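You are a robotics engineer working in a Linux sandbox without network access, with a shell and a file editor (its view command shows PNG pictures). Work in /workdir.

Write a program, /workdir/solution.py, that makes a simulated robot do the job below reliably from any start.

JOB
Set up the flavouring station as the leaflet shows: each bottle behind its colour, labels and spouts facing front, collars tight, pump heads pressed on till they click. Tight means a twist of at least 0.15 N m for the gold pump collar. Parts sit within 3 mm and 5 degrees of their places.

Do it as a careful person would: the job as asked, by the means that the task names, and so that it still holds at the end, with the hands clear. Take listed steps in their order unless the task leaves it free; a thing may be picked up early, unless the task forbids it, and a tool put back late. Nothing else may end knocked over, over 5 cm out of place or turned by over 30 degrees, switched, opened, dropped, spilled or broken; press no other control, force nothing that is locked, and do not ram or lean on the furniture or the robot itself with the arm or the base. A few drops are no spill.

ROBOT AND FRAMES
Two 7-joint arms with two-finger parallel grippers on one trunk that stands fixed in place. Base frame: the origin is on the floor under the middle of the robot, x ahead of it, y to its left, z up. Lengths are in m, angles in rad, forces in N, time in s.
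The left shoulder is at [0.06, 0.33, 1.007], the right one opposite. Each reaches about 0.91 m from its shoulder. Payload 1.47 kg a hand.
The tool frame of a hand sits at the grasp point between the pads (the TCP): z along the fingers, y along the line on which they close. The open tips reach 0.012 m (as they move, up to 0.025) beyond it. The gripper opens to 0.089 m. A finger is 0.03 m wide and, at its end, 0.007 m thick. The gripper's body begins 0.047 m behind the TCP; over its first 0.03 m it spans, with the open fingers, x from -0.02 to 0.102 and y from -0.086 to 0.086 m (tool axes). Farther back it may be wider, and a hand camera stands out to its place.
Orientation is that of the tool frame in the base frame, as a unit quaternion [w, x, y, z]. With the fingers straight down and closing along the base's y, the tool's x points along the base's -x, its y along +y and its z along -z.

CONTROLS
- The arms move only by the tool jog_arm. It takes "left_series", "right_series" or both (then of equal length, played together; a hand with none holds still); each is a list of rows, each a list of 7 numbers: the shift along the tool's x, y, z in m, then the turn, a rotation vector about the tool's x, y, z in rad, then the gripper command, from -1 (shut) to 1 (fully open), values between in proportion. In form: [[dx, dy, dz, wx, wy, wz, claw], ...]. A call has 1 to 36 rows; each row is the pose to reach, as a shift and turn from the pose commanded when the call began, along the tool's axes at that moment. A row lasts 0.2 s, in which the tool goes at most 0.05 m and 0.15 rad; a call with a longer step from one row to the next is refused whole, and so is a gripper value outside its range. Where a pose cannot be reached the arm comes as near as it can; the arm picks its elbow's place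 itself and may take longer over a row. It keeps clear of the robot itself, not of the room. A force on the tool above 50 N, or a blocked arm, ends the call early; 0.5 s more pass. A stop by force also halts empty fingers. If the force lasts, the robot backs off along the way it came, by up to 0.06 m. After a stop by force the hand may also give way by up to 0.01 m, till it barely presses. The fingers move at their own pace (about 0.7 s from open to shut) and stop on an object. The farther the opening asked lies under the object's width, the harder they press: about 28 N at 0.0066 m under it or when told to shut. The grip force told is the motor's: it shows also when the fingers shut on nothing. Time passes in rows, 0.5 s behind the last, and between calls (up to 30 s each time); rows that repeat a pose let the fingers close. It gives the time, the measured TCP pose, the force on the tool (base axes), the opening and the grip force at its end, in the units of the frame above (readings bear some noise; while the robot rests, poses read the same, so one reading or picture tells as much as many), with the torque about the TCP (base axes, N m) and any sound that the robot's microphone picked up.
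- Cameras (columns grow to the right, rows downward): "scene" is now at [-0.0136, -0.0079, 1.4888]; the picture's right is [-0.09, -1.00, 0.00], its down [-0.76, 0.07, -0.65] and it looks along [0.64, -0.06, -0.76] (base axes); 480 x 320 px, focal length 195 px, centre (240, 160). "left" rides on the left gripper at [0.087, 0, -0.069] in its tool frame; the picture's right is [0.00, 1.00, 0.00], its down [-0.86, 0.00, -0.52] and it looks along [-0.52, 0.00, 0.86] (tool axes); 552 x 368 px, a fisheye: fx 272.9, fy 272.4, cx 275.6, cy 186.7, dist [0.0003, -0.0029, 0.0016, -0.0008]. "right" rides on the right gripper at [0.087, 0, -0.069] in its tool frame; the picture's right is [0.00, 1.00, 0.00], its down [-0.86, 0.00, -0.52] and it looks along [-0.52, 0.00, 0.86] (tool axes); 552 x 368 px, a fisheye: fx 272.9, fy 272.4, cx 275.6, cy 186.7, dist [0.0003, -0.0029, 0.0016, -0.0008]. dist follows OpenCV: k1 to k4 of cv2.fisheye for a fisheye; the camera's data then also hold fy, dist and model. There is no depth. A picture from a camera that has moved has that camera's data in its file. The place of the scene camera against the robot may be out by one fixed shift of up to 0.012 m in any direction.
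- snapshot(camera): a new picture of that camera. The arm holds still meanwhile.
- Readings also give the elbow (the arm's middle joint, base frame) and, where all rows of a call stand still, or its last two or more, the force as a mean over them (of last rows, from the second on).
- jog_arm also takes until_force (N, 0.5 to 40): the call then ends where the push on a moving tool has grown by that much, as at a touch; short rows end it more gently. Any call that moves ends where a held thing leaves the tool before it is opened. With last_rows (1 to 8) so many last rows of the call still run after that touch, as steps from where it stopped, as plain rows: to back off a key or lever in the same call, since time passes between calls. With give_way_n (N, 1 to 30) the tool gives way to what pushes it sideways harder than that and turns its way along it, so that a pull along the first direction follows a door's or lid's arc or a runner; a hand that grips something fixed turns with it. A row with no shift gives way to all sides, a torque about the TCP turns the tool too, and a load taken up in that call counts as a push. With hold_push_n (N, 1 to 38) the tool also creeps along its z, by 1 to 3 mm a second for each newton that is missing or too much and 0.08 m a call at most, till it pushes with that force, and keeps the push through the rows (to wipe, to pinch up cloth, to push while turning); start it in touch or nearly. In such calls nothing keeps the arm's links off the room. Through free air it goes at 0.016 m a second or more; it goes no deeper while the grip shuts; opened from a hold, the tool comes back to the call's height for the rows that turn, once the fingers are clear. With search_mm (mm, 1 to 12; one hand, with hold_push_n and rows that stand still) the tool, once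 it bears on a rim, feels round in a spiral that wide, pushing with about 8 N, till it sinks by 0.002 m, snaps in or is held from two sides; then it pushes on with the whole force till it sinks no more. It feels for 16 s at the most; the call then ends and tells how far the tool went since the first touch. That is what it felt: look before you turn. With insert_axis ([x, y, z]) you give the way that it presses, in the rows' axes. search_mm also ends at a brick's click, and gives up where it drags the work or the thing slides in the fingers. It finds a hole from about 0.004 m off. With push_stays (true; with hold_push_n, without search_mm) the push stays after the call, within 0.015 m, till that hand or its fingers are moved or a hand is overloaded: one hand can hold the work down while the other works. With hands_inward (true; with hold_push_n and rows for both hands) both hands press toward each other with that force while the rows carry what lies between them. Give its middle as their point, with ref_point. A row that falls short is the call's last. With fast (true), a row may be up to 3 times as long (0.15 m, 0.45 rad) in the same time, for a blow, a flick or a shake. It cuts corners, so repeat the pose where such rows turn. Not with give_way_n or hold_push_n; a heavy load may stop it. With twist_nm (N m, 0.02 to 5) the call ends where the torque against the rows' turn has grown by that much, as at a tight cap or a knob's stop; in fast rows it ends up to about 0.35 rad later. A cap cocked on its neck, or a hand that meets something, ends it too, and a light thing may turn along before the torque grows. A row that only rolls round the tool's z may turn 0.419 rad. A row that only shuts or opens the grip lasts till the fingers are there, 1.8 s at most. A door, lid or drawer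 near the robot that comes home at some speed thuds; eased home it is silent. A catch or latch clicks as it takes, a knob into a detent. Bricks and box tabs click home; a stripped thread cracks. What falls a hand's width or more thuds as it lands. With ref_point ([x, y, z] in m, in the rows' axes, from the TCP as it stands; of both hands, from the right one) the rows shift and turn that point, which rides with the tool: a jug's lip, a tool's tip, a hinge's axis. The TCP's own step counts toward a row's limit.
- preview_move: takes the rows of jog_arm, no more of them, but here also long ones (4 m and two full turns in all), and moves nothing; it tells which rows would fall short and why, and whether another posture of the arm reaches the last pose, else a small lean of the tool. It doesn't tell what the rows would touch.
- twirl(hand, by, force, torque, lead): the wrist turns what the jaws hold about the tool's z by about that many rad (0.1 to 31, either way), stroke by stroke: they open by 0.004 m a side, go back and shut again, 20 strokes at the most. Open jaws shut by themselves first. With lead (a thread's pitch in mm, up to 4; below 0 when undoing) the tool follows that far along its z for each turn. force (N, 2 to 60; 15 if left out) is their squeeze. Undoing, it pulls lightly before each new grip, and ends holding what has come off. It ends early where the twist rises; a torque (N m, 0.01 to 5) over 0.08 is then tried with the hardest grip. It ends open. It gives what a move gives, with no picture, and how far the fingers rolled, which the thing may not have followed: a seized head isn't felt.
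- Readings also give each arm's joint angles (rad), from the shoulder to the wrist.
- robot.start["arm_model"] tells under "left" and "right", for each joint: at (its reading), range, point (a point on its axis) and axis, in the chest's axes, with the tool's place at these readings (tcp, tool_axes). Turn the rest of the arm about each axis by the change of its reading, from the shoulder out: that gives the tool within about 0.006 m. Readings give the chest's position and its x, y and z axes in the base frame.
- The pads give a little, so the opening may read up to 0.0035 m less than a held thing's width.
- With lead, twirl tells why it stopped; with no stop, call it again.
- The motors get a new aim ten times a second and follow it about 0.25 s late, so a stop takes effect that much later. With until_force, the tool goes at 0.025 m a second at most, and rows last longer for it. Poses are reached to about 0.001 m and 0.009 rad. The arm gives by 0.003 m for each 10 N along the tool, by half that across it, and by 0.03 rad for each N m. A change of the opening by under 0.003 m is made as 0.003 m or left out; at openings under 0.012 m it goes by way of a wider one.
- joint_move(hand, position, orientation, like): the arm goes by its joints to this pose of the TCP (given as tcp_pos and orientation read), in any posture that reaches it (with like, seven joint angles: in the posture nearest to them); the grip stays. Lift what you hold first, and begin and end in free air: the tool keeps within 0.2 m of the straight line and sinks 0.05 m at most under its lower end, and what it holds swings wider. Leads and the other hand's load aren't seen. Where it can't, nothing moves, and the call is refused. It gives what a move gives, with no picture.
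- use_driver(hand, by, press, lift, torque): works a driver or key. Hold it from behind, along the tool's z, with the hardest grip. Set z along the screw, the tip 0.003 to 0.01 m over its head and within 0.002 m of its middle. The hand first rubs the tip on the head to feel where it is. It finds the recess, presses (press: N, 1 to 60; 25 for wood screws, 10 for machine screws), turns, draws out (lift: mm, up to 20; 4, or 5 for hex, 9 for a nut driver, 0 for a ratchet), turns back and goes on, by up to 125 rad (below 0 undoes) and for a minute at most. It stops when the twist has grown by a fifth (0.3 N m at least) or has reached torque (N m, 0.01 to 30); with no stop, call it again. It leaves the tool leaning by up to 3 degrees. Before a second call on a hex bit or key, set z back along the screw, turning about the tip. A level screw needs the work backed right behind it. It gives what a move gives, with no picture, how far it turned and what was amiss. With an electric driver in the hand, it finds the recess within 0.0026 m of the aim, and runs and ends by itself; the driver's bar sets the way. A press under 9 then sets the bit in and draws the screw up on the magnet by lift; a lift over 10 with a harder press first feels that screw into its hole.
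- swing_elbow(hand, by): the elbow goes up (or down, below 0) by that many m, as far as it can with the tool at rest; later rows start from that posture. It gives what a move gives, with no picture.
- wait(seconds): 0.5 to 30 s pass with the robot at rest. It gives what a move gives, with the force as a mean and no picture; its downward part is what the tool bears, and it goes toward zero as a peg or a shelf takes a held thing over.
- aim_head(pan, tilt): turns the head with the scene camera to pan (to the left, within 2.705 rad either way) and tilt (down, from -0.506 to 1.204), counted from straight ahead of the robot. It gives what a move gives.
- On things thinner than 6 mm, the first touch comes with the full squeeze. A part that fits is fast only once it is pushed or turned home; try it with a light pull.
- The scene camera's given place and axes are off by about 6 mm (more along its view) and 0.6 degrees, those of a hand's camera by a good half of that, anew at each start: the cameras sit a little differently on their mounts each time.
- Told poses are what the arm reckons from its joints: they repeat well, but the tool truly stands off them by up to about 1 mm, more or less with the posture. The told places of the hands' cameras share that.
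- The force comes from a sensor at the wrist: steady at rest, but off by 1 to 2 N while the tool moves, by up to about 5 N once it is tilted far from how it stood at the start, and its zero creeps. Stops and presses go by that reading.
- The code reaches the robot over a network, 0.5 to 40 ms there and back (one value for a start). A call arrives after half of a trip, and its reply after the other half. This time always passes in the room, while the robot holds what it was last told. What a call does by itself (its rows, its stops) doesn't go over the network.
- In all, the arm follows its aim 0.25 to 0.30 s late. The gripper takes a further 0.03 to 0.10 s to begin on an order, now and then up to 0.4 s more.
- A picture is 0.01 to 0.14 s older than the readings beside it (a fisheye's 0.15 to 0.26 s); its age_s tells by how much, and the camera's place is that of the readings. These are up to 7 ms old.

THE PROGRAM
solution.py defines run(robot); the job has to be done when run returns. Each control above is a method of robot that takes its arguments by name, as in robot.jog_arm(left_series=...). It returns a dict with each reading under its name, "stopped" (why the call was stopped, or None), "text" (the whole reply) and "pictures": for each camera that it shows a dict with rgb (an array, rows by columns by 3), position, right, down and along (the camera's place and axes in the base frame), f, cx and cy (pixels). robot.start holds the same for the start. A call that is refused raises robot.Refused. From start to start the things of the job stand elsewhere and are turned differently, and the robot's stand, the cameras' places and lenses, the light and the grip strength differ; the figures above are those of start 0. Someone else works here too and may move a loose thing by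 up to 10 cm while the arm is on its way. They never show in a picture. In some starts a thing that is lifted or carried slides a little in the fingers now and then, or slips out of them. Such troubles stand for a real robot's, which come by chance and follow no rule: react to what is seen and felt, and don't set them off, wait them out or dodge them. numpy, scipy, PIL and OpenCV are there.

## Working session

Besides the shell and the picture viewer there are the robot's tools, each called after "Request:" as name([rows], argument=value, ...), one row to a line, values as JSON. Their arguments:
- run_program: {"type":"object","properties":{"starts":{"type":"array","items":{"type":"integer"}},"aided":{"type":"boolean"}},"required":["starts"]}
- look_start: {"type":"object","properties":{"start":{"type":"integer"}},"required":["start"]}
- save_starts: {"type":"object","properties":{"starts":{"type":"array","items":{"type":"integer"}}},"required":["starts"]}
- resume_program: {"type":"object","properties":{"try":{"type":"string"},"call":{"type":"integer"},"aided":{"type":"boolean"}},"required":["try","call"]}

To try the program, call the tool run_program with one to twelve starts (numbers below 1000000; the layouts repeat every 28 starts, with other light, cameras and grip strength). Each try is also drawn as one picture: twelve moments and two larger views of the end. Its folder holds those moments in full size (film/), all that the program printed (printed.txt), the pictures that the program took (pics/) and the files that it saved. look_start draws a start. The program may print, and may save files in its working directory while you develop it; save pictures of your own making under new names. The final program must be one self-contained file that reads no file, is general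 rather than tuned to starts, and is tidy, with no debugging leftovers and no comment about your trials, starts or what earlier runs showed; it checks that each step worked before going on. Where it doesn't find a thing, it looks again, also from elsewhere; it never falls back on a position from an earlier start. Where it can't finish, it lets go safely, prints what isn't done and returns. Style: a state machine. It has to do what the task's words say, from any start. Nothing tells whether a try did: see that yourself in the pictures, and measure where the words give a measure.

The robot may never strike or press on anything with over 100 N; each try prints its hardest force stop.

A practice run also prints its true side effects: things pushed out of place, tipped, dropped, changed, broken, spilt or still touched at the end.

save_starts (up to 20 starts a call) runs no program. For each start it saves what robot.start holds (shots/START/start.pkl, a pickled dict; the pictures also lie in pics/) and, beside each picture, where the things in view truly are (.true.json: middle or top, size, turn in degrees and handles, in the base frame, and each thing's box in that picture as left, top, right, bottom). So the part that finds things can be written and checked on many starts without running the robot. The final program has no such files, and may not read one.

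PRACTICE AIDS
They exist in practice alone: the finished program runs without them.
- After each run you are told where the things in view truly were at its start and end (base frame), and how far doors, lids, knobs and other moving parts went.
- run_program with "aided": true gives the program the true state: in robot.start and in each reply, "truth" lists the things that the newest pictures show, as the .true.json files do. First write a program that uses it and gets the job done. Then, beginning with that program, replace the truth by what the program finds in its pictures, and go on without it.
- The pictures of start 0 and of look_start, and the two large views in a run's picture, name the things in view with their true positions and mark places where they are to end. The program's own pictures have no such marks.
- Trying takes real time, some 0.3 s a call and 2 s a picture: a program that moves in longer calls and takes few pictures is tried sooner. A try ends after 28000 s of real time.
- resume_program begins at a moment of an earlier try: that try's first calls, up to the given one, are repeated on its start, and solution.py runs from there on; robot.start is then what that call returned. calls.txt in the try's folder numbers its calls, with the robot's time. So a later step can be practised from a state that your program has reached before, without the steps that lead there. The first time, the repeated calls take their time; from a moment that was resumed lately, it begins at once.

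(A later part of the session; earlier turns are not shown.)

```bash
cd /workdir && cat src/p3_vision.py src/p4_arm.py
```

```text
# ---------------------------------------------------------------- seeing

def ribs(grey):
    """High where fine stripes cover an area, low at single edges."""
    ripple = cv2.GaussianBlur(np.abs(grey - cv2.GaussianBlur(grey, (0, 0), 2)), (0, 0), 1.5)
    return cv2.medianBlur((150 * np.tanh(ripple / 10)).astype(np.uint8), 25).astype(np.float32)


LOOKS = {
    "black": lambda r, g, b: -(r + g + b) / 3,
    "white": lambda r, g, b: (r + g + b) / 3,
    "wood": lambda r, g, b: r - b,
    "gold": lambda r, g, b: np.minimum(r, 1.4 * g) - b,
    "orange": lambda r, g, b: 3 * np.minimum(r - g, g - b),
    "green": lambda r, g, b: g - np.maximum(r, b) + (g - r) / 2,
    "red": lambda r, g, b: r - g - np.abs(g - b),
    "blue": lambda r, g, b: b - np.maximum(r, g) + (b - r) / 2,
    "ribbed": lambda r, g, b: ribs(g),
    "shiny": lambda r, g, b: 0 * r,
    None: lambda r, g, b: 0 * r,
}
LOOK = {look: index for index, look in enumerate(LOOKS)}


def camera_pose(picture):
    axes = np.array([picture[key] for key in ("right", "down", "along")]).T
    return pose(picture["position"], Rotation.from_matrix(axes).as_matrix())


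class View:
    """One picture of a hand camera, with a map for each look that is high where that look is."""

    def __init__(self, picture, told_mount, mount, opening):
        self.tool = camera_pose(picture) @ inverse(told_mount)
        self.camera = self.tool @ mount
        self.opening = opening
        self.focal = np.array([picture["f"], picture["fy"]])
        self.centre = np.array([picture["cx"], picture["cy"]]) - 0.5
        self.bend = np.r_[picture["dist"][::-1], 1]
        self.rgb = picture["rgb"]
        self.size = np.array(self.rgb.shape[1::-1])
        rgb = cv2.GaussianBlur(self.rgb.astype(np.float32), (0, 0), 0.6)
        few = rgb[::4, ::4].reshape(-1, 3)
        grey = few[(few.min(1) > 0.7 * few.max(1)) & (few.min(1) > 50) & (few.max(1) < 250)]
        if len(grey) > 100:
            rgb /= np.median(grey / grey.mean(1, keepdims=True), axis=0)
        self.maps = np.array([look(*cv2.split(rgb)) for look in LOOKS.values()])
        self.free = self.free_area(finger_shape(opening), inverse(mount))

    def free_area(self, solids, frame):
        """The pixels inside the lens's circle that the hand does not cover."""
        covered = np.ones(self.rgb.shape[:2], np.uint8)
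        cv2.circle(covered, tuple(map(int, self.centre)), int(0.98 * self.focal[0]), 0, -1)
        covered[:2] = covered[int(0.89 * self.size[1]):] = covered[:, :2] = covered[:, -2:] = 1
        for solid in solids:
            cv2.fillConvexPoly(covered, cv2.convexHull(self.pixels(carry(frame, solid.points)).round().astype(np.int32)), 1)
        return cv2.dilate(covered, np.ones((5, 5))) == 0

    def with_fingers(self):
        other = copy(self)
        other.free = self.free_area([], None)
        return other

    def pixels(self, points):
        """Where points of the camera's frame lie in the picture."""
        across = np.hypot(points[..., 0], points[..., 1]) + 1e-9
        angle = np.arctan2(across, points[..., 2])
        return self.centre + self.focal * points[..., :2] * (angle * np.polyval(self.bend, angle ** 2) / across)[..., None]

    def rays(self, pixels):
        flat = (pixels - self.centre) / self.focal
        bent = np.linalg.norm(flat, axis=-1, keepdims=True) + 1e-9
        angle = bent / np.polyval(self.bend, bent ** 2)
        return np.concatenate([flat / bent * np.sin(angle), np.cos(angle)], axis=-1)

    def shows(self, pixels):
        nearest = np.clip(pixels + 0.5, 0, self.size - 1).astype(int)
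        return self.free[nearest[..., 1], nearest[..., 0]]

    def sample(self, looks, pixels):
        pixels = np.clip(pixels, 0, self.size - 1.001)
        corner = pixels.astype(int)
        (u, v), (a, b) = np.moveaxis(corner, -1, 0), np.moveaxis(pixels - corner, -1, 0)
        return ((1 - b) * ((1 - a) * self.maps[looks, v, u] + a * self.maps[looks, v, u + 1])
                + b * ((1 - a) * self.maps[looks, v + 1, u] + a * self.maps[looks, v + 1, u + 1]))

    def light(self, pixels):
        return self.sample(LOOK["white"], pixels) + 20


def cast(scene, rays):
    """Depth and look of what each ray meets first. The scene lists (solids, pose in the camera's frame)."""
    depths, looks = np.full(len(rays), np.inf), np.full(len(rays), LOOK[None])
    for solids, frame in scene:
        eye, local = inverse(frame)[:3, 3], rays @ frame[:3, :3]
        for solid in solids:
            depth = solid.entry(eye, local)
            looks[depth < depths] = LOOK[solid.look]
            depths = np.minimum(depth, depths)
    return depths, looks


def thinned(keep, most):
    chosen = np.flatnonzero(keep)
    return chosen[np.linspace(0, len(chosen) - 1, min(len(chosen), most)).astype(int)]


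class Outline:
    """Marks along those edges of a thing at which the picture should change from one look to another."""

    def __init__(self, view, solids, frame, others=(), most=400):
        eye = inverse(frame)[:3, 3]
        points, tangents, normals_a, normals_b = np.concatenate([solid.marks for solid in solids], axis=1)
        front_a, front_b = (((eye - points) * normals).sum(1) > 0 for normals in (normals_a, normals_b))
        keep = (front_a != front_b) | (front_a & ((normals_a * normals_b).sum(1) < 0.8))
        keep = thinned(keep & view.shows(view.pixels(carry(frame, points))), 3 * most)
        points, tangents = points[keep], tangents[keep]
        pixels, normals, length = self.lines(view, frame, points, tangents)
        probes = view.rays(np.vstack([pixels + k * normals for k in (0, -0.4, 0.4, -2, 2)]))
        depths, looks = (values.reshape(5, -1) for values in cast([(solids, frame), *others], probes))
        ranges = np.linalg.norm(carry(frame, points), axis=1)
        keep = (depths[0] > ranges - 0.7 * MM) & (length > 0.3 * view.focal[0] * MM / ranges)
        keep = thinned(keep & (looks[1] != looks[2]) & (looks[1:3] == looks[3:]).all(0), most)
        self.points, self.tangents, self.pixels, self.normals = points[keep], tangents[keep], pixels[keep], normals[keep]
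        self.inner, self.outer = looks[1:3, keep]
        self.either_way = np.minimum(self.inner, self.outer) == LOOK["shiny"]
        self.inner[self.either_way] = LOOK["white"]
        crowding = np.exp(6 * ((self.normals @ self.normals.T) ** 2 - 1)).sum(1) ** -0.6
        self.weights = crowding / (crowding.sum() + 1e-9) * min(1, len(keep) / 15)

    @staticmethod
    def lines(view, frame, points, tangents):
        pixels = view.pixels(carry(frame, points))
        along = view.pixels(carry(frame, points + MM * tangents)) - pixels
        return pixels, unit(along) @ [[0, 1], [-1, 0]], np.linalg.norm(along, axis=1)

    def signal(self, view, pixels):
        """What should fall across each mark, from its inner side to its outer."""
        return view.sample(self.inner, pixels) - view.sample(self.outer, pixels)

    def measure(self, view, reach):
        """Looks for each mark's edge within reach pixels; gives its offset along the normal and its clearness."""
        steps = np.arange(-reach - 1, reach + 1.01, 0.5)
        lines = self.pixels + steps[:, None, None] * self.normals
        aside = self.normals @ [[0, 1], [-1, 0]]
        profile = sum(self.signal(view, lines + k * aside) for k in (-1, 0, 1)) / 3
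        fall = profile[:-2] - profile[2:]
        fall = np.where(self.either_way, np.abs(fall), fall)
        peak = (fall[1:-1] >= fall[:-2]) & (fall[1:-1] > fall[2:])
        best = (np.where(peak, fall[1:-1], 0) * np.exp(-0.5 * (steps[2:-2, None] / reach) ** 2)).argmax(0)
        marks = np.arange(len(best))
        before, at, after = (fall[best + k, marks] for k in range(3))
        offsets = steps[best + 2] + 0.25 * (after - before) / np.maximum(2 * at - before - after, 1e-6)
        clearness = np.clip(at / view.light(self.pixels) / 0.06 - 0.2, 0, 1) * peak[best, marks]
        return np.where(clearness > 0, offsets, 0), clearness

    def agreement(self, view, frame, shifts, width):
        """How well the picture bears the outline out (at most 1) for each shift of the frame."""
        _, normals, _ = self.lines(view, frame, self.points, self.tangents)
        pixels = view.pixels(carry(frame, self.points) + shifts[:, None])
        fall = self.signal(view, pixels - width * normals) - self.signal(view, pixels + width * normals)
        fall = np.where(self.either_way, np.abs(fall), fall)
        shown = view.shows(pixels) * self.weights
        return (np.tanh(fall / view.light(pixels) / 0.2) * shown).sum(1) / np.maximum(shown.sum(1), 0.8)


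def refine(sights, spread, reaches=(5, 3, 2, 2)):
    """Fits parameters so that modelled edges fall on the pictures' edges.

    Each sight is (view, solids, place, others): place(x) is the thing's pose in the camera's frame and others
    the scene round it. Spread is how far each parameter is expected to lie from zero.
    Gives the parameters and, for each sight, the share of marks that found their edge."""
    spread = np.array(spread, float)
    x = np.zeros(len(spread))
    for reach in reaches:
        outlines = [Outline(view, solids, place(x * spread), others) for view, solids, place, others in sights]
        found = [outline.measure(sight[0], reach) for outline, sight in zip(outlines, sights)]
        clear = np.concatenate([clearness for _, clearness in found])
        trust = np.concatenate([np.full(len(c), min(1, 40 / max(len(c), 1)) / 0.3 ** 2) for _, c in found])

        def misses(x):
            return np.concatenate([((view.pixels(carry(place(x * spread), o.points)) - o.pixels) * o.normals).sum(1) - f[0]
                                   for (view, _, place, _), o, f in zip(sights, outlines, found)])
        start, miss = x, misses(x)
        slopes = np.array([(misses(x + 0.01 * step) - miss) / 0.01 for step in np.eye(len(x))]).T
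        for scale in (reach, reach / 2, reach / 3, reach / 4, reach / 4):
            weights = trust * clear / (1 + ((miss + slopes @ (x - start)) / scale) ** 2) ** 2
            normal = slopes.T @ (weights[:, None] * slopes) + np.eye(len(x))
            x = np.linalg.solve(normal, slopes.T @ (weights * (slopes @ start - miss)))
    hits = np.split(clear * (np.abs(misses(x)) < 1), np.cumsum([len(o.points) for o in outlines])[:-1])
    return x * spread, [h @ o.weights for h, o in zip(hits, outlines)]


def sweep(view, solids, frame, radius, step, turns=(0,), others=()):
    """Tries a thing at level shifts and turns round a pose; gives the agreement and the pose of the best."""
    to_camera = inverse(view.camera)
    outline = Outline(view, solids, to_camera @ frame, [(s, to_camera @ f) for s, f in others], most=90)
    if len(outline.points) < 10:
        return 0.0, frame
    grid = np.arange(-radius, radius + step / 2, step)
    shifts = np.array([(x, y, 0) for x in grid for y in grid])
    width = max(1.2, 0.7 * step * view.focal[0] / np.linalg.norm(frame[:3, 3] - view.camera[:3, 3]))
    frames = [pose(frame[:3, 3], turn(z=angle) @ frame[:3, :3]) for angle in turns]
    scores = np.array([outline.agreement(view, to_camera @ f, shifts @ to_camera[:3, :3].T, width) for f in frames])
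    which, where = np.unravel_index(scores.argmax(), scores.shape)
    return scores[which, where], shifted(frames[which], shifts[where])


def fit(view, solids, frame, spread, others=(), reaches=(4, 3, 2, 2), middle=(0, 0, 0)):
    """Settles a thing on the picture's edges; gives the share of its edges found, and its pose.
    Spread is how far it may shift along and turn about its own axes (mm, degrees), at its middle."""
    def moved(x):
        return frame @ pose(x[:3]) @ pivot(middle, turn(*x[3:]))
    to_camera = inverse(view.camera)
    sights = [(view, solids, lambda x: to_camera @ moved(x), [(s, to_camera @ f) for s, f in others])]
    x, shares = refine(sights, np.multiply(spread, [MM] * 3 + [DEG] * 3), reaches)
    return shares[0], moved(x)


def search(view, solids, centre, radius, yaws, most):
    """The likeliest poses of an upright thing whose foot is level with the centre and within the radius of it."""
    points = np.vstack([solid.points for solid in solids if solid.look])
    arm = np.linalg.norm(points[:, :2], axis=1).max()
    step, cell = (6 * MM, 48 * MM) if arm > 0.1 else (3 * MM, 30 * MM)
    turns = np.arange(-15 * DEG, 15.1 * DEG, min(1.3 * step / arm, 10 * DEG)) if yaws else [0]
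    grid = np.arange(-radius, radius + cell, 2 * cell)
    spots = [centre + (x, y, 0) for x in grid for y in grid if np.hypot(x, y) < radius + cell]
    found = sorted((sweep(view, solids, pose(spot, turn(z=yaw * DEG)), cell, step, turns)
                    for spot in spots for yaw in yaws or [0]), key=lambda item: -item[0])
    poses = []
    for score, frame in found:
        if score > 0.4 and all(distance(frame, other) > 15 * MM for other in poses):
            poses.append(frame)
    return poses[:most]


def fit_fingers(views, mount):
    """The shift of a camera on its mount at which the pictures show the open fingers."""
    fingers, across = finger_shape(views[0].opening), np.arange(-9, 9.1, 1.5)
    shifts = MM * np.array([(x, y, z) for x in across for y in across for z in 2 * across])
    scores = sum(Outline(view, fingers, inverse(mount)).agreement(view, inverse(mount), shifts, 2.5) for view in views)
    return pose(-shifts[scores.argmax()])


# ---------------------------------------------------------------- moving

FULL_OPENING = 0.0888
SHUT = 0.0
MOST_ROWS = 36
AWKWARD = np.array([0, 0, 2, 0, 2, 0, 0.5])    # how much each joint's turn from zero spoils a posture


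class Trouble(Exception):
    """Something did not go as planned."""


def tool_axes(yaw, tilt):
    """Fingers leaning from straight down toward the yaw, with the camera above them."""
    return turn(z=yaw) @ turn(y=-tilt) @ np.diag([1.0, -1.0, -1.0])


def ahead(tool):
    """The level direction in which a tool leans."""
    return np.cross(UP, tool[:3, 1])


def tilt_of(tool):
    return np.arccos(-tool[2, 2])


def between(start, goal, shares):
    swing = Rotation.from_matrix(goal[:3, :3] @ start[:3, :3].T).as_rotvec()
    return [pose(start[:3, 3] + share * (goal[:3, 3] - start[:3, 3]), turn(*share * swing) @ start[:3, :3])
            for share in shares]


class Chain:
    """An arm's joints and links."""

    def __init__(self, model, chest):
        self.at, self.axes = np.array(model["at"]), unit(np.array(model["axis"]))
        self.points = np.add(model["point"], chest)
        self.end = pose(np.add(model["tcp"], chest), Rotation.from_matrix(np.transpose(model["tool_axes"])).as_matrix())

    def forward(self, joints):
        """The tool's pose, and how it moves with each joint."""
        frame, points, axes = np.eye(4), [], []
        for point, axis, angle in zip(self.points, self.axes, joints - self.at):
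            points.append(carry(frame, point))
            axes.append(frame[:3, :3] @ axis)
            swing = turn(*axis * angle)
            frame = frame @ pose(point - swing @ point, swing)
        tool = frame @ self.end
        return tool, np.hstack([np.cross(axes, tool[:3, 3] - points), axes]).T

    def solve(self, goal, joints, wanted, weights):
        """From the joints given, the posture for a tool pose that is nearest to the wanted one."""
        for round_ in range(40):
            tool, slopes = self.forward(joints)
            miss = np.r_[goal[:3, 3] - tool[:3, 3], unscrew(goal @ inverse(tool))[3:]]
            scale = np.array([300, 300, 300, 100, 100, 100])
            rows = np.vstack([scale[:, None] * slopes, np.diag(weights), np.eye(7)])
            step = np.linalg.lstsq(rows, np.r_[scale * miss, weights * (wanted - joints), np.zeros(7)], rcond=None)[0]
            joints = joints + step / max(np.abs(step).max() / 0.3, 1)
            if np.abs(step).max() < 0.002:
                break
        return joints

    def bearing(self, tool):
        return np.arctan2(*(tool[:3, 3] - self.points[0])[1::-1])

    def squared(self, tool):
        """The pose turned about the upright till the tool leans straight away from the shoulder."""
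        return pose(tool[:3, 3], tool_axes(self.bearing(tool), tilt_of(tool)))

    def posture(self, goal):
        """The joint angles for a tool pose that keep the elbow up and the wrist straight."""
        joints = np.array([self.bearing(goal), 0.4, 0, 1.9, 0, 0.3, 0])
        for stop in between(self.squared(goal), goal, (0, 0.25, 0.6, 1)):
            joints = self.solve(stop, joints, np.zeros(7), AWKWARD)
        return joints

    def agility(self, joints):
        """Near zero in those postures in which the joints have to race to move the tool."""
        slopes = self.forward(joints)[1]
        return np.linalg.svd(np.vstack([4 * slopes[:3], slopes[3:]]), compute_uv=False)[-1]

    def hops(self, start, goal, splits=4):
        """Postures on the way to another, so close together that the tool keeps to the straight line.
        None if there are no such."""
        shares = (0.5, 0.25, 0.75)
        wanted = between(self.forward(start)[0], self.forward(goal)[0], shares)
        strays = [unscrew(inverse(frame) @ self.forward(start + share * (goal - start))[0])
                  for frame, share in zip(wanted, shares)]
        if np.linalg.norm(np.multiply(strays, [1, 1, 1, 0.1, 0.1, 0.05]), axis=1).max() < 9 * MM:
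            return [goal]
        if splits == 0:
            return None
        middle = (start + goal) / 2
        middle = self.solve(wanted[0], middle, middle, np.ones(7))
        first = self.hops(start, middle, splits - 1)
        second = first and self.hops(middle, goal, splits - 1)
        return second and first + second

    def way(self, start, goal):
        """Postures that take the tool straight to a pose. If need be, it leans straight away from the shoulder meanwhile."""
        for stops in ([], [self.squared(self.forward(start)[0]), self.squared(goal)]):
            postures = [start] + [self.posture(stop) for stop in stops + [goal]]
            legs = [self.hops(a, b) for a, b in zip(postures, postures[1:])]
            if all(legs):
                return sum(legs, [])
        raise Trouble("the arm finds no straight way")


class Arm:
    def __init__(self, robot, name):
        self.robot, self.name = robot, name
        self.side = 1 if name == "left" else -1
        self.chain = Chain(robot.start["arm_model"][name], robot.start["chest position"])
        self.shoulder = self.chain.points[0]
        self.home = pose([0.42, self.side * 0.38, 1.08], tool_axes(0, 25 * DEG))
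        self.read(robot.start)
        self.aim, self.asked = self.tool, FULL_OPENING
        self.mounts_told = []
        self.mount_error = np.eye(4)
        self.handicap = 0        # grows with each setback in a step, so that the other arm gets its turn
        self.note_mount(robot.start["pictures"][name])

    def read(self, reply):
        w, x, y, z = reply[f"{self.name}_orientation"]
        self.tool = pose(reply[f"{self.name}_tcp_pos"], Rotation.from_quat([x, y, z, w]).as_matrix())
        self.opening = reply[f"{self.name}_opening"]
        self.force = np.array(reply[f"{self.name}_wrist_force"])
        self.torque = np.array(reply[f"{self.name}_ft_torque"])
        self.joints = np.array(reply[f"{self.name}_joint angles"])
        self.heard = str(reply.get("heard") or "")

    def note_mount(self, picture):
        self.mounts_told.append(unscrew(inverse(self.tool) @ camera_pose(picture)))
        self.mount_told = screw(np.median(self.mounts_told, axis=0))

    @property
    def mount(self):
        return self.mount_told @ self.mount_error

    def snapshot(self):
        picture = self.robot.snapshot(camera=self.name)["pictures"][self.name]
        self.note_mount(picture)
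        return picture

    def view(self, picture=None):
        return View(picture or self.snapshot(), self.mount_told, self.mount, round(self.opening, 4))

    def facing(self, target, away, aside=0.0):
        """The tool pose from which the camera looks at a point; the farther the point, the more the tool leans."""
        tilt = np.interp(np.linalg.norm((target - self.shoulder)[:2]), (0.42, 0.6, 0.8), (20, 33, 46)) * DEG
        axes = tool_axes(self.chain.bearing(pose(target)) + aside, tilt)
        return pose(target - axes @ carry(self.mount, [0, 0, away]), axes)

    def slack(self, tool):
        """How much reach is left at a pose."""
        wrist = tool[:3, 3] - 0.2468 * tool[:3, 2] - self.shoulder
        along = wrist @ tool[:3, 2]
        across = np.sqrt(max(wrist @ wrist - along ** 2, 0))
        return min(0.649 - np.hypot(along, across - 0.076), np.linalg.norm(wrist) - 0.26)

    def play(self, frames, openings=None, **options):
        """Runs rows of tool poses and openings; gives the reason if they were cut short."""
        openings = openings or [self.asked] * len(frames)
        for first in range(0, len(frames), MOST_ROWS):
            chunk = list(zip(frames, openings))[first:first + MOST_ROWS]
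            rows = [[*map(float, unscrew(inverse(self.aim) @ frame)), min(2 * opening / FULL_OPENING - 1, 1)]
                    for frame, opening in chunk]
            reply = self.robot.jog_arm(**{f"{self.name}_series": rows}, **options)
            self.read(reply)
            self.aim, self.asked = chunk[-1]
            astray = np.linalg.norm(self.aim[:3, 3] - self.tool[:3, 3]) > 15 * MM
            if reply["stopped"] or astray or "hold_push_n" in options:
                self.aim = self.tool
            if reply["stopped"]:
                return reply["stopped"]
        return None

    def path(self, goals, pace):
        frames, start = [], self.aim
        for goal in goals:
            move = unscrew(inverse(start) @ goal)
            count = int(1.3 * max(np.linalg.norm(move[:3]) / pace, np.linalg.norm(move[3:]) / 0.14)) + 1
            even = np.arange(1, count + 1) / count
            frames += between(start, goal, even - 0.3 * np.sin(2 * np.pi * even) / (2 * np.pi)) + [goal]
            start = goal
        return frames

    def miss(self, goal):
        """How far, and by what angle, the tool is from a pose."""
        return np.linalg.norm(unscrew(inverse(goal) @ self.tool).reshape(2, 3), axis=1)

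    def go(self, *goals, opening=None, pace=0.03, within=3 * MM):
        """Moves a short way through free air by way of the goals, and corrects its aim by the readings."""
        frames = self.path(goals, pace) + [goals[-1]]
        for _ in range(3):
            stop = self.play(frames, [self.asked if opening is None else opening] * len(frames))
            if stop:
                raise Trouble(f"the {self.name} hand was stopped: {stop}")
            way, angle = self.miss(goals[-1])
            self.aim = between(self.aim, self.tool, [0.5 if way < 2.5 * MM else 1])[0]
            if way < within and angle < 6 * within:
                return
            frames = self.path(goals[-1:], pace)
        if way > 3 * MM or angle > 2 * DEG:
            raise Trouble(f"the {self.name} hand does not reach its goal")

    def feel(self, goals, force, step):
        """Moves by way of the goals till it meets something; tells whether it did."""
        frames = []
        for start, goal in zip([self.aim, *goals], goals):
            way, angle = np.linalg.norm(unscrew(inverse(start) @ goal).reshape(2, 3), axis=1)
            count = int(max(way, 0.1 * angle) / step) + 1
            frames += between(start, goal, np.arange(1, count + 1) / count)
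        return self.play(frames, until_force=force) is not None

    def lower(self, by, force, step):
        return self.feel([shifted(self.aim, -by * UP)], force, step)

    def nudge(self, way, force=1.3):
        """Shifts the tool along a way in tiny steps, resting after each, till it bears lightly on something.
        Gives the part of the way that it went."""
        start = self.aim
        self.play([start] * 3)
        idle = self.force
        for share in np.linspace(0, 1, int(np.linalg.norm(way) / (0.7 * MM)) + 2)[1:]:
            self.play([shifted(start, share * way)] * 4)
            if (idle - self.force) @ unit(way) > force:
                break
        return share

    def fingers(self, opening):
        self.play([self.aim] * 2, [opening] * 2)

    def hop(self, goal, joints):
        x, y, z, w = map(float, Rotation.from_matrix(goal[:3, :3]).as_quat())
        reply = self.robot.joint_move(hand=self.name, position=goal[:3, 3].tolist(), orientation=[w, x, y, z],
                                      like=joints.tolist())
        self.read(reply)
        self.aim = self.tool if reply["stopped"] else goal
        if reply["stopped"]:
            raise Trouble(f"the {self.name} hand was stopped: {reply['stopped']}")

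    def glide(self, *goals):
        """Moves a long way through free air by way of the goals, in postures of its own choice."""
        postures = [self.joints]
        for goal in goals:
            postures += self.chain.way(postures[-1], goal)
        for joints in postures[1:-1]:
            self.hop(self.chain.forward(joints)[0], joints)
        self.hop(goals[-1], postures[-1])
```

```bash
cd /workdir && cat src/p5_plan.py
```

```text
# ---------------------------------------------------------------- planning

TILTS = np.arange(5, 51, 5) * DEG
BEST_TILT = 18 * DEG
YAWS = np.arange(-75, 76, 5) * DEG
IMPOSSIBLE = 1e4


def cloud(scene):
    return np.vstack([carry(frame, solid.points[::2]) for solids, frame in scene for solid in solids])


def grip_pose(kind, yaw, tilt):
    """The tool's pose in the frame of the part that it grips, with the part well inside the pads' edges."""
    axes, inset = tool_axes(yaw, tilt), min(10, 3 / np.sin(tilt))
    pinch = np.add(kind.pinch, inset * np.sin(tilt) * UP) * MM
    return pose(pinch - axes @ [(inset - 15) * MM, 0, finger_tip(kind.width * MM)], axes)


def pinch_point(kind, frame):
    return carry(frame, np.multiply(kind.pinch, MM))


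def lookout(arm, kind, frame, direction):
    """The pose from which a hand looks at a part along a level direction, as steeply as suits the arm."""
    back, up, tilt = kind.standoff
    point, yaw = pinch_point(kind, frame), np.arctan2(direction[1], direction[0])
    plain = shifted(pose(point, tool_axes(yaw, tilt * DEG)), (up * UP - back * turn(z=yaw)[:, 0]) * MM) @ pose((0, 0, -0.02))
    options = [(swing, pivot(point, turn(*plain[:3, 1] * swing * DEG)) @ plain) for swing in (0, 7, 14, 21, -7, -14, -21)]
    return min(options, key=lambda option: (option[0] / 7) ** 2 + stretch(arm, option[1]) + folding(arm, option[1]))[1]


def room(tool, opening, obstacles):
    """How near the hand comes to the obstacle points."""
    points = carry(inverse(tool), obstacles)
    return min(solid.gap(points) for solid in finger_shape(opening) + HAND_BODY)


def stretch(arm, tool):
    """The cost of a tool pose that leaves little reach."""
    slack = arm.slack(tool) / MM
    return max(35 - slack, 0) ** 2 / 20 + IMPOSSIBLE * (slack < 6)


def folding(arm, tool):
    """The cost of a tool pose at which the elbow is folded far."""
    return (max(arm.chain.posture(tool)[3] - 2.65, 0) * 25) ** 2


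def stiffness(arm, tool):
    """The cost of a tool pose, and of the last of the way down to it, at which the joints move the tool badly."""
    agility = min(arm.chain.agility(arm.chain.posture(shifted(tool, height * UP))) for height in (0, 0.05))
    return (max(0.16 - agility, 0) * 40) ** 2 + folding(arm, tool)


def strain(arm, kind, tool, obstacles):
    """The cost of a tool pose: little reach left, little room round the hand, a wrist turned far aside,
    or an arm across the robot's chest."""
    cost = max(stretch(arm, tool), stretch(arm, shifted(tool, 0.08 * UP)))
    if cost > IMPOSSIBLE:
        return cost
    gap = room(tool, kind.opening * MM, obstacles) / MM
    natural = unit((tool[:3, 3] - arm.shoulder) * (1, 1, 0))
    across = max(-arm.side * tool[1, 3] / MM, 0)
    return cost + max(8 - gap, 0) ** 2 + IMPOSSIBLE * (gap < -4) + 10 * (1 - natural @ ahead(tool)) + (across / 50) ** 2


def near(obstacles, frame, kind):
    """Those obstacle points that a hand could meet on its way down to a part."""
    point = pinch_point(kind, frame)
    points = obstacles[np.linalg.norm(obstacles - point, axis=1) < 0.24]
    points = np.vstack([points - drop * UP for drop in (0, 0.02, 0.04)])
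    return np.vstack([points[points[:, 2] > point[2] + 2 * MM], point - UP])


def choose_grip(arms, kind, frame, seat, obstacles):
    """Chooses the arm, the tool's pose at the part, and its pose with the part in its place."""
    round_part, round_seat = near(obstacles, frame, kind), near(obstacles, seat, kind)
    leans = [pivot(np.multiply(kind.pinch, MM), turn(y=-angle * DEG)) for angle in kind.leans]
    options = []
    for arm in arms:
        for tilt in TILTS:
            grips = [grip_pose(kind, yaw, tilt) for yaw in (np.multiply(kind.yaws, DEG) if kind.yaws else YAWS)]
            takes = [min(((strain(arm, kind, frame @ leaning @ grip, round_part) + 10 * lean(leaning), leaning @ grip)
                          for leaning in leans), key=first) for grip in grips]
            puts = [(strain(arm, kind, seat @ grip, round_seat), grip) for grip in grips]
            if kind.yaws:
                take, put = min(zip(takes, puts), key=lambda pair: pair[0][0] + pair[1][0])
            else:
                take, put = min(takes, key=first), min(puts, key=first)
            cost = take[0] + put[0] + ((tilt - BEST_TILT) / (8 * DEG)) ** 2 + arm.handicap
            if cost < IMPOSSIBLE:
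                options.append((cost + stiffness(arm, frame @ take[1]) + stiffness(arm, seat @ put[1]), arm, take[1], put[1]))
    if not options:
        raise Trouble(f"no hand gets at both the {kind.name} and its place")
    return min(options, key=first)[1:]


def choose_stroke(arms, collar, obstacles):
    """Chooses the arm that is to turn a collar, the tool's pose as a stroke begins, and the stroke's angle."""
    points = near(obstacles, collar, COLLAR)
    options = []
    for tilt in TILTS:
        grips = [grip_pose(COLLAR, yaw, tilt) for yaw in YAWS]
        gaps = [room(collar @ grip, COLLAR.opening * MM, points) for grip in grips]
        for arm in arms:
            margins = np.minimum(gaps, [arm.slack(shifted(collar @ grip, 0.06 * UP)) / 6 for grip in grips])
            for index in np.flatnonzero(margins > 0):
                margins[index] = min(margins[index], (arm.chain.agility(arm.chain.posture(collar @ grips[index])) - 0.14) / 10)
            for low in range(len(YAWS)):
                for high in range(low + 4, min(low + 21, len(YAWS))):
                    worth = 20 * min(margins[low:high + 1].min() / MM, 4) + high - low - 20 * abs(tilt - BEST_TILT) - arm.handicap / 2
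                    options.append((worth, arm, grips[high], YAWS[high] - YAWS[low]))
    return max(options, key=first)[1:]


def route(start, goal, body, obstacles, floor):
    """The lowest of a few ways from one tool pose to another: up, across and down.
    The body is given as points in the tool frame."""
    cell, origin = 5 * MM, np.array([0.0, -1.0])
    heights = np.full((240, 400), floor, np.float32)

    def cells(points):
        return tuple(np.clip((points[:, :2] - origin) / cell, 0, np.subtract(heights.shape, 1)).astype(int).T)
    np.maximum.at(heights, cells(obstacles), obstacles[:, 2])
    heights = cv2.dilate(heights, cv2.getStructuringElement(cv2.MORPH_ELLIPSE, (7, 7)))
    (x0, y0, z0), (x1, y1, z1) = start[:3, 3], goal[:3, 3]
    options = []
    for lane in (None, min(x0, x1), min(x0, x1) - 0.06):
        corners = [] if lane is None else [pose((lane, y0, z0), start[:3, :3]), pose((lane, y1, z1), goal[:3, :3])]
        stops = [start, *corners, goal]
        height, length = min(z0, z1), 0
        for a, b in zip(stops, stops[1:]):
            length += distance(a, b)
            for frame in between(a, b, np.linspace(0, 1, int(distance(a, b) / 0.015) + 3)):
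                points = carry(frame, body)
                height = max(height, frame[2, 3] + (heights[cells(points)] - points[:, 2]).max() + 12 * MM)
        options.append((height + 0.15 * length, [shifted(stop, max(height - stop[2, 3], 0) * UP) for stop in stops]))
    stops = [start] + min(options, key=first)[1] + [goal]
    return [b for a, b in zip(stops, stops[1:-1]) if distance(a, b) > 2 * MM and distance(b, goal) > 2 * MM] + [goal]
```

```bash
cd /workdir && cat src/p6_job.py
```

```text
# ---------------------------------------------------------------- the job

TABLE_GUESS = 0.75
STEPS = [(PAN, None), (GRATE, None), *((BOTTLES[colour], colour) for colour in POCKETS),
         *((kind, colour) for kind in (PUMP, COLLAR, HEAD) for colour in POCKETS)]
ZONES = [(-60, 300), (-60, -300), (-190, 0), (-190, 300), (-190, -300)]
PROBES = [(0, 0)] + [(radius * np.cos(angle), radius * np.sin(angle))
                     for radius, angles in ((1.3, (90, 270, 0, 180, 45, 225, 135, 315)), (2.6, range(0, 360, 45)))
                     for angle in np.multiply(angles, DEG)]
MOST_SETBACKS = 6
TIGHT = 0.24


@dataclass(eq=False)
class Part:
    kind: Kind
    frame: np.ndarray
    mounted: bool = False     # a collar or head that sits on its bottle but is not fast yet
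    turned: float = 0.0       # how far a collar has been screwed on


def title(step):
    kind, colour = step
    return f"{kind.name} on the {colour} bottle" if kind in (PUMP, COLLAR, HEAD) else kind.name


class Station:
    """The state machine. Each state is a method that gives the next state."""

    def __init__(self, robot):
        self.robot = robot
        self.arms = [Arm(robot, name) for name in ("left", "right")]
        self.stand = None        # the stand's pose, as last seen
        self.layout = None       # and as first seen
        self.loose = []          # parts that have been seen waiting
        self.done = []           # steps that are finished
        self.part = None         # the part being worked on
        self.in_hand = None      # its pose in the tool frame while it is held
        self.grip = None         # the tool's pose at the part as it takes it
        self.put = None          # and as it puts it in its place
        self.stroke = None       # the angle by which the hand turns a collar at a time
        self.target = None       # the pose in which the part is to be let go
        self.setbacks = 0

    def run(self):
        state = self.find_stand
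        while state:
            try:
                state = state()
            except (Trouble, self.robot.Refused) as trouble:
                print(f"{state.__name__}: {trouble}")
                self.setbacks += 1
                state = self.recover if self.setbacks <= MOST_SETBACKS else self.give_up

    # -- what is where

    @property
    def step(self):
        return next((step for step in STEPS if step not in self.done), None)

    def seat(self, step, fast=True):
        """A part's place; a collar or head that is not fast yet sits higher."""
        kind, colour = step
        sunk = {COLLAR: THREAD_LENGTH, HEAD: HEAD_TRAVEL}.get(kind, 0) * fast
        return self.stand @ pose((kind.seat[0] * MM, POCKETS.get(colour, 0) * MM, kind.seat[1] * MM - sunk))

    def scene(self, *but):
        """The solids that are known, with their poses, but for the parts, steps and shapes given."""
        things = [(STAND, STAND, self.stand)] + [(step, step[0].solids, self.seat(step)) for step in self.done]
        things += [(part, part.kind.solids, self.held if part is self.part and self.holding else part.frame)
                   for part in self.loose]
        return [(solids, frame) for thing, solids, frame in things if thing not in but]

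    @property
    def holding(self):
        return self.in_hand is not None

    @property
    def held(self):
        return self.arm.tool @ self.in_hand

    def height(self):
        """How far the held part is above its place."""
        return self.held[2, 3] - self.target[2, 3]

    # -- getting about

    def travel(self, goal):
        """Takes the working hand, and what it holds, over everything to a pose."""
        arm = self.arm
        body = [(finger_shape(round(arm.opening, 3)) + HAND_BODY, np.eye(4))]
        if self.holding:
            body.append((self.part.kind.solids, self.in_hand))
            obstacles, floor = cloud(self.scene(self.part)), 0.03
        else:
            obstacles, floor = cloud(self.scene()), 0.16 if (PUMP, "blue") not in self.done else 0.06
        arm.glide(*route(arm.aim, goal, cloud(body), obstacles, self.stand[2, 3] + floor))

    def take_arm(self, arm):
        if arm is not self.arm:
            self.park()
        self.arm = arm

    def park(self):
        if distance(self.arm.aim, self.arm.home) > 0.01:
            self.travel(self.arm.home)

    # -- looking

    def recognise(self, view, kind, frame, radius, others):
        """Settles a waiting part near a pose; gives how sure that is, and the pose."""
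        turns = np.arange(-4, 4.1, 1 if kind.corner else 4) * DEG if kind.yaws else [0]
        middle = np.multiply(kind.pinch, MM) * UP
        if kind is GRATE:
            frame = sweep(view, kind.afar, frame, radius, 2 * MM, turns, others)[1]
            frame = sweep(view, kind.solids, frame, 8 * MM, MM, turns, others)[1]
            spread = (3, 3, 5, 3, 8, 3)
            frame = fit(view, kind.solids, frame, spread, others, middle=middle)[1]
            return max((fit(view, kind.solids, frame @ pose((0, bars * 8 * MM, 0)), spread, others, (2, 2, 2), middle)
                        for bars in range(-2, 3)), key=lambda result: result[0])
        frame = sweep(view, kind.solids, frame, radius, 2 * MM, turns, others)[1]
        return fit(view, kind.solids, frame, (3, 3, 0.5, 0.1, 0.1, 4 if kind.yaws else 0.01), others, middle=middle)

    def spot(self, view, kind, centre, radius):
        """Notes the parts of a kind that a picture shows round a point."""
        wanted = sum(step[0] is kind and step not in self.done for step in STEPS)
        centre = np.r_[centre[:2], self.stand[2, 3] + kind.rests * MM]
        yaws = ((-15, 15) if kind is GRATE else (0,)) if kind.yaws else ()
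        found = [self.recognise(view, kind, frame, 4 * MM, [])
                 for frame in search(view, kind.afar or kind.solids, centre, radius, yaws, wanted + 3)]
        for share, frame in sorted(found, key=lambda result: -result[0]):
            known = [part for part in self.loose if part.kind is kind]
            if share > 0.6 and len(known) < wanted and all(distance(frame, part.frame) > 0.022 for part in known):
                self.loose.append(Part(kind, frame))

    def look_at(self, centre, away=0.34):
        self.travel(self.arm.facing(centre, away))
        self.arm.fingers(FULL_OPENING)
        return self.arm.view()

    def survey(self, centre, kinds):
        self.take_arm(self.arms[0 if centre[1] > 0 else 1])
        view = self.look_at(centre)
        for kind in kinds:
            self.spot(view, kind, centre, 0.21)

    def zone(self, place):
        return carry(self.layout, np.r_[place, 0] * MM)

    def search_stand(self, view, centre):
        found = [fit(view, STAND, frame, (8, 8, 0.5 if self.layout is not None else 15, 0.1, 0.1, 4), reaches=(8, 5, 3, 2))
                 for frame in search(view, STAND, centre, 0.2, (0,), 3)]
        return max(found, key=lambda result: result[0], default=(0, None))

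    def see_stand(self, view):
        """Brings the stand's pose up to date; tells whether it was still about where it had been."""
        share, frame = fit(view, STAND, self.stand, (2, 2, 0.5, 0.02, 0.02, 1), self.scene(STAND))
        if share < 0.6:
            share, frame = self.search_stand(view, self.stand[:3, 3])
        if share < 0.55:
            raise Trouble("the stand is not to be made out")
        stayed = distance(frame, self.stand) < 5 * MM
        self.stand = pose(np.r_[frame[:2, 3], self.stand[2, 3]], turn(z=heading(frame)))
        return stayed

    def see_hold(self, view):
        """Finds how the part sits in the fingers."""
        kind = self.part.kind
        spread = {PAN: (0.05, 2, 0.5, 2, 0.2, 0.1), GRATE: (1, 1, 1, 1, 3, 2)}[kind]
        share, frame = fit(view, kind.held, view.tool @ self.in_hand, spread, reaches=(6, 4, 3, 2),
                           middle=np.multiply(kind.pinch, MM))
        if share > 0.5:
            self.in_hand = inverse(view.tool) @ frame

    def see_target(self, view):
        """Finds the part's place on the thing that takes it, which has some play of its own."""
        kind, colour = self.step
        self.target = self.seat(self.step, fast=False)
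        if kind in (GRATE, COLLAR, HEAD):
            host = (PAN, None) if kind is GRATE else (PUMP, colour)
            spread, middle = ((1, 1, 0.3, 0.1, 0.1, 0.4), (0, 0, 0)) if kind is GRATE else ((1, 1, 0.3, 0.1, 0.1, 0.01), (0, 0, 0.13))
            share, frame = fit(view, host[0].solids, self.seat(host), spread, self.scene(host), middle=middle)
            if share > 0.5:
                self.target = pose(np.r_[frame[:2, 3], self.target[2, 3]], turn(z=heading(frame)))

    # -- states

    def find_stand(self):
        for arm in self.arms:
            arm.go(shifted(arm.aim, max(1.1 - arm.aim[2, 3], 0) * UP))
            arm.hop(arm.home, arm.chain.posture(arm.home))
        for x, y, side in ((0.68, 0, 0), (0.68, 0, 1), (0.62, 0.25, 0), (0.62, -0.25, 1)):
            self.arm = arm = self.arms[side]
            centre = np.array([x, y, TABLE_GUESS])
            arm.glide(arm.facing(centre, 0.38))
            share, frame = self.search_stand(arm.view(), centre)
            if share > 0.6:
                self.stand = pose(frame[:3, 3], turn(z=heading(frame)))
                return self.calibrate
            arm.glide(arm.home)
        raise Trouble("the stand is nowhere to be seen")

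    def calibrate(self):
        """Finds how the cameras sit on the hands, from the fingers and from the stand seen from several sides."""
        shots = []
        for arm in sorted(self.arms, key=lambda arm: arm is not self.arm):
            self.take_arm(arm)
            pictures = []
            for aside in (-32, 0, 32):
                arm.glide(arm.facing(carry(self.stand, (-0.02, 0, 0.02)), 0.3, aside * DEG))
                pictures.append(arm.snapshot())
            arm.mount_error = np.eye(4)
            arm.mount_error = fit_fingers([arm.view(picture).with_fingers() for picture in pictures], arm.mount)
            shots += [(self.arms.index(arm), arm.view(picture)) for picture in pictures]
        sights = []
        for number, (side, view) in enumerate(shots):
            def seen(x, side=side, view=view):
                return inverse(view.camera @ screw(x[6 * side:6 * side + 6]))

            def stand(x, seen=seen, first=16 + 3 * number):
                return seen(x) @ shifted(self.stand @ screw([*x[12:15], 0, 0, x[15]]), x[first:first + 3])
            sights += [(view, STAND, stand, []),
                       (view.with_fingers(), finger_shape(view.opening), lambda x, seen=seen, view=view: seen(x) @ view.tool, [])]
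        spread = ([3 * MM] * 3 + [0.35 * DEG] * 3) * 2 + [10 * MM] * 3 + [2 * DEG] + [0.5 * MM] * 3 * len(shots)
        x, shares = refine(sights, spread, (10, 7, 5, 3, 2, 2))
        if min(shares[::2]) < 0.55:
            raise Trouble("the pictures of the stand do not agree")
        for side, arm in enumerate(self.arms):
            arm.mount_error = arm.mount_error @ screw(x[6 * side:6 * side + 6])
        self.layout = self.stand = self.stand @ screw([*x[12:15], 0, 0, x[15]])
        for kinds in sorted((list(BOTTLES.values()), [PUMP]), key=lambda kinds: -kinds[0].zone[1] * self.arm.side):
            self.survey(self.zone(kinds[0].zone), kinds)
        return self.choose

    def choose(self):
        """Picks the part for the next step of the leaflet, looking round for it if need be."""
        if self.step is None:
            return self.finish
        kind = self.step[0]
        for zone in [kind.zone, *ZONES, None]:
            parts = [part for part in self.loose if part.kind is kind]
            if parts:
                self.part = max(parts, key=lambda part: (part.mounted, part.frame[1, 3]))
                return self.locate
            if zone:
                self.survey(self.zone(zone), [kind])
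        raise Trouble(f"no {kind.name} is to be seen")

    def locate(self):
        """Chooses a grip and has a close look at the part from a little way off."""
        part, kind = self.part, self.part.kind
        if not kind.yaws:
            part.frame = pose(part.frame[:3, 3])
        if part.mounted and kind is COLLAR:
            own = [step for step in self.done if step[1] == self.step[1]]
            arm, self.grip, self.stroke = choose_stroke(self.arms, self.seat(self.step), cloud(self.scene(part, *own)))
        else:
            arm, self.grip, self.put = choose_grip(self.arms, kind, part.frame, self.seat(self.step), cloud(self.scene(part)))
        self.take_arm(arm)
        self.travel(lookout(arm, kind, part.frame @ self.grip))
        arm.fingers(FULL_OPENING if kind is PAN else kind.opening * MM)
        view = arm.view()
        share, frame = self.recognise(view, kind, part.frame, 10 * MM, self.scene(part))
        if share < 0.55:
            self.loose.remove(part)
            self.spot(view, kind, part.frame[:3, 3], 0.12)
            raise Trouble(f"the {kind.name} is not where it was")
        part.frame = frame
        return self.close_in

    def close_in(self):
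        """Goes to just above the part and makes sure that it is still there."""
        arm, part, kind = self.arm, self.part, self.part.kind
        top = cloud([(kind.solids, part.frame)])[:, 2].max() - carry(part.frame, np.multiply(kind.pinch, MM))[2]
        arm.glide(shifted(part.frame @ self.grip, (top + (32 if part.mounted and kind is COLLAR else 12) * MM) * UP))
        share, frame = fit(arm.view(), kind.solids, part.frame, (2, 2, 0.5, 0.1, 0.1, 1 if kind.yaws else 0.01),
                           self.scene(part), middle=np.multiply(kind.pinch, MM) * UP)
        self.seen = frame
        if share < 0.15:
            raise Trouble(f"the {kind.name} has been moved")
        return self.grasp

    def grasp(self):
        arm, part, kind = self.arm, self.part, self.part.kind
        tool = part.frame @ self.grip
        arm.go(shifted(tool, (arm.aim[2, 3] - tool[2, 3] - 4 * MM) * UP), opening=kind.opening * MM, within=MM)
        if arm.lower(arm.aim[2, 3] - tool[2, 3], 6, 4 * MM) and arm.tool[2, 3] > tool[2, 3] + 3 * MM:
            raise Trouble(f"the fingers met something on the way to the {kind.name}")
        if part.mounted and kind is COLLAR:
            return self.tighten
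        arm.fingers(SHUT)
        self.check_hold()
        self.in_hand = inverse(arm.tool) @ part.frame
        centred = self.in_hand[:3, 3] - carry(self.in_hand, np.multiply(kind.pinch, MM))[1] * np.array([0, 1, 0])
        self.in_hand = pose(centred, self.grip[:3, :3].T)
        if part.mounted:
            return self.press
        if not kind.yaws:
            self.in_hand = self.in_hand @ pose(axes=self.grip[:3, :3] @ self.put[:3, :3].T)
        arm.go(shifted(arm.aim, self.lift()), pace=0.015)
        self.check_hold()
        return self.bring

    def lift(self):
        """The way that takes a part out of its tray or rack."""
        return (60 if self.part.kind is PUMP else 25) * MM * UP

    def has_hold(self):
        width = self.part.kind.width
        return max(width - 3.5, 1) < self.arm.opening / MM < width + 3

    def check_hold(self):
        if not self.has_hold():
            raise Trouble(f"the fingers do not hold the {self.part.kind.name}")

    def over_seat(self, back, up):
        seat = self.seat(self.step, fast=False)
        return shifted(seat, self.stand[:3, :3] @ (-back * MM, 0, up * MM)) @ inverse(self.in_hand)

    def bring(self):
        """Carries the part to the stand and looks at both."""
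        arm, kind = self.arm, self.part.kind
        up = kind.mouth + (20 if kind.corner else 14)
        self.travel(self.over_seat(kind.approach[0], up))
        self.check_hold()
        view = arm.view()
        if not self.see_stand(view):
            return self.bring
        if kind.held:
            self.see_hold(view)
        for back in kind.approach[1:]:
            arm.glide(self.over_seat(back, up))
            view = arm.view()
        self.see_target(view)
        return self.tuck if kind.corner else self.insert

    def tuck(self):
        """Sets a flat part into its recess corner first, so that the walls guide it."""
        arm, kind = self.arm, self.part.kind
        side = np.sign(ahead(arm.aim)[1]) or 1
        corner = np.multiply(kind.corner, (MM, side * MM, MM))

        def at(back, aside, depth, pitch, roll):
            place = corner + np.array([-back, -side * aside, kind.mouth - depth]) * MM
            return self.target @ pose(place, turn(y=pitch * DEG) @ turn(x=-side * roll * DEG)) @ pose(-corner) @ inverse(self.in_hand)
        arm.go(at(2, 2, -15, 7, 1.6), at(2, 2, -4, 7, 1.6), pace=0.02, within=0.8 * MM)
        self.check_hold()
        caught = arm.feel([at(2, 2, 3.5, 7, 1.6), at(2, -0.9, 3.5, 7, 1.6), at(2, -0.7, 3.5, 7, 0)], 10, MM)
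        caught = caught or arm.feel([at(-0.8, -0.4, 3.5, 7, 0), at(-0.6, -0.4, 3.5, 0, 0), at(-0.2, -0.2, 4, 0, 0)], 10, MM)
        if not caught:
            arm.lower(self.height() + 2 * MM, 4, MM)
        if self.height() > kind.home * MM:
            raise Trouble(f"the {kind.name} catches {self.height() / MM:.0f} mm above its place")
        return self.release

    def insert(self):
        """Lowers the part into its place; where it catches, lifts it a little and tries round about."""
        arm, kind = self.arm, self.part.kind
        clear = (kind.mouth + 4) * MM
        for x, y in PROBES:
            above = shifted(self.target, (x * MM, y * MM, clear)) @ inverse(self.in_hand)
            arm.go(shifted(arm.aim, max(above[2, 3] - arm.aim[2, 3], 0) * UP),
                   shifted(above, max(arm.aim[2, 3] - above[2, 3], 0) * UP), above, pace=0.02, within=0.8 * MM)
            self.check_hold()
            if self.height() < 20 * MM or not arm.lower(self.height() - 8 * MM, 3.5, 3 * MM):
                arm.lower(self.height() + 4 * MM, 3.5, 1.5 * MM)
            if self.height() < kind.home * MM:
                self.part.mounted = kind in (COLLAR, HEAD)
                self.part.frame = self.target
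                return {COLLAR: self.regrip, HEAD: self.press}.get(kind, self.release)
            clear = self.height() + 3 * MM
        raise Trouble(f"the {kind.name} catches {self.height() / MM:.0f} mm above its place")

    def regrip(self):
        """Lets the collar settle on the neck, to take it anew in the grip that suits turning."""
        self.let_go()
        return self.locate

    def twist(self, axis):
        """The torque on the hand about the upright through a point."""
        return (self.arm.torque + np.cross(self.arm.tool[:3, 3] - axis, self.arm.force))[2]

    def tighten(self):
        """Screws the collar down stroke by stroke, the last turns slowly, till it is tight."""
        arm, collar = self.arm, self.part
        axis, first = collar.frame[:3, 3], collar.turned
        while collar.turned < first + 4.5 * 2 * np.pi:
            sunk = min(THREAD_PITCH * collar.turned / (2 * np.pi), THREAD_LENGTH)
            collar.frame = pose(np.r_[axis[:2], self.seat(self.step, fast=False)[2, 3] - sunk])
            start = collar.frame @ self.grip
            back = heading(start @ inverse(arm.aim))
            if back > 5 * DEG:
                arm.fingers(COLLAR.opening * MM)
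                arm.play([about(axis, angle) @ arm.aim for angle in np.linspace(0, back, int(back / 0.13) + 2)[1:]])
            arm.go(start, within=MM)
            arm.fingers(SHUT)
            self.check_hold()
            idle = self.twist(axis)
            pace = (6 if sunk + THREAD_PITCH * self.stroke / (2 * np.pi) < 0.93 * THREAD_LENGTH else 2) * DEG
            angles = np.linspace(0, self.stroke, int(self.stroke / pace) + 2)[1:]
            stop = arm.play([shifted(about(axis, -angle) @ start, -(0.8 * MM + THREAD_PITCH * angle / (2 * np.pi)) * UP)
                             for angle in angles], twist_nm=0.2)
            collar.turned += heading(start @ inverse(arm.tool))
            for _ in range(8 if stop else 0):
                if self.twist(axis) - idle > TIGHT:
                    return self.release
                arm.play([about(axis, -1 * DEG) @ arm.aim] * 3)
        raise Trouble("the collar does not get tight")

    def press(self):
        """Presses the head on, harder each time, till it clicks."""
        for force in (26, 33, 40):
            self.arm.lower(HEAD_TRAVEL + force * 0.45 * MM, force, MM)
            if self.arm.heard:
                return self.release
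        raise Trouble("the head does not click")

    def let_go(self):
        arm, kind = self.arm, self.part.kind
        arm.fingers(max(kind.opening * MM, arm.asked))
        self.in_hand = None
        arm.play(arm.path([shifted(arm.aim, 50 * MM * UP)], 0.02))

    def release(self):
        self.part.frame = self.seat(self.step)
        self.let_go()
        return self.verify

    def verify(self):
        """Looks whether the part is in its place."""
        arm, step, kind = self.arm, self.step, self.part.kind
        if kind.corner:
            view = self.look_at(self.part.frame[:3, 3] - (0.09, 0, 0), 0.24)
        else:
            arm.glide(lookout(arm, kind, shifted(arm.aim, -40 * MM * UP)))
            view = arm.view()
        self.see_stand(view)
        seat = self.seat(step)
        share, frame = fit(view, kind.solids, seat, (2, 2, 3, 1, 4 if kind.corner else 1, 2 if kind.yaws else 0.01),
                           self.scene(self.part), (7, 4, 3, 2), np.multiply(kind.pinch, MM) * UP)
        self.seen = frame
        if kind.corner and share > 0.5 and frame[2, 3] - seat[2, 3] + 0.025 * lean(frame) > 5 * MM:
            self.part.frame = frame
            raise Trouble(f"the {kind.name} does not sit in its place")
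        self.loose.remove(self.part)
        self.done.append(step)
        self.setbacks = 0
        for arm in self.arms:
            arm.handicap = 0
        return self.choose

    def free_hand(self):
        """Puts back what is held, and gets the fingers clear."""
        arm = self.arm
        if self.holding and not self.part.mounted and arm.opening > MM:
            tool = self.part.frame @ self.grip
            arm.play(arm.path([shifted(arm.aim, 15 * MM * UP)], 0.01))
            self.travel(shifted(tool, self.lift()))
            arm.lower(arm.aim[2, 3] - tool[2, 3] + 2 * MM, 3.5, 2 * MM)
        if self.part:
            self.let_go()

    def recover(self):
        """Takes up the step afresh."""
        if self.layout is None:
            return self.find_stand
        self.arm.handicap += 10
        self.free_hand()
        return self.choose

    def give_up(self):
        for step in STEPS:
            if step not in self.done:
                print(f"not done: {title(step)}")
        try:
            self.free_hand()
            if self.layout is not None:
                self.park()
        except (Trouble, self.robot.Refused) as trouble:
            print(f"the hand is not clear: {trouble}")
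        return None

    def finish(self):
        self.park()
        return None


def run(robot):
    Station(robot).run()
```

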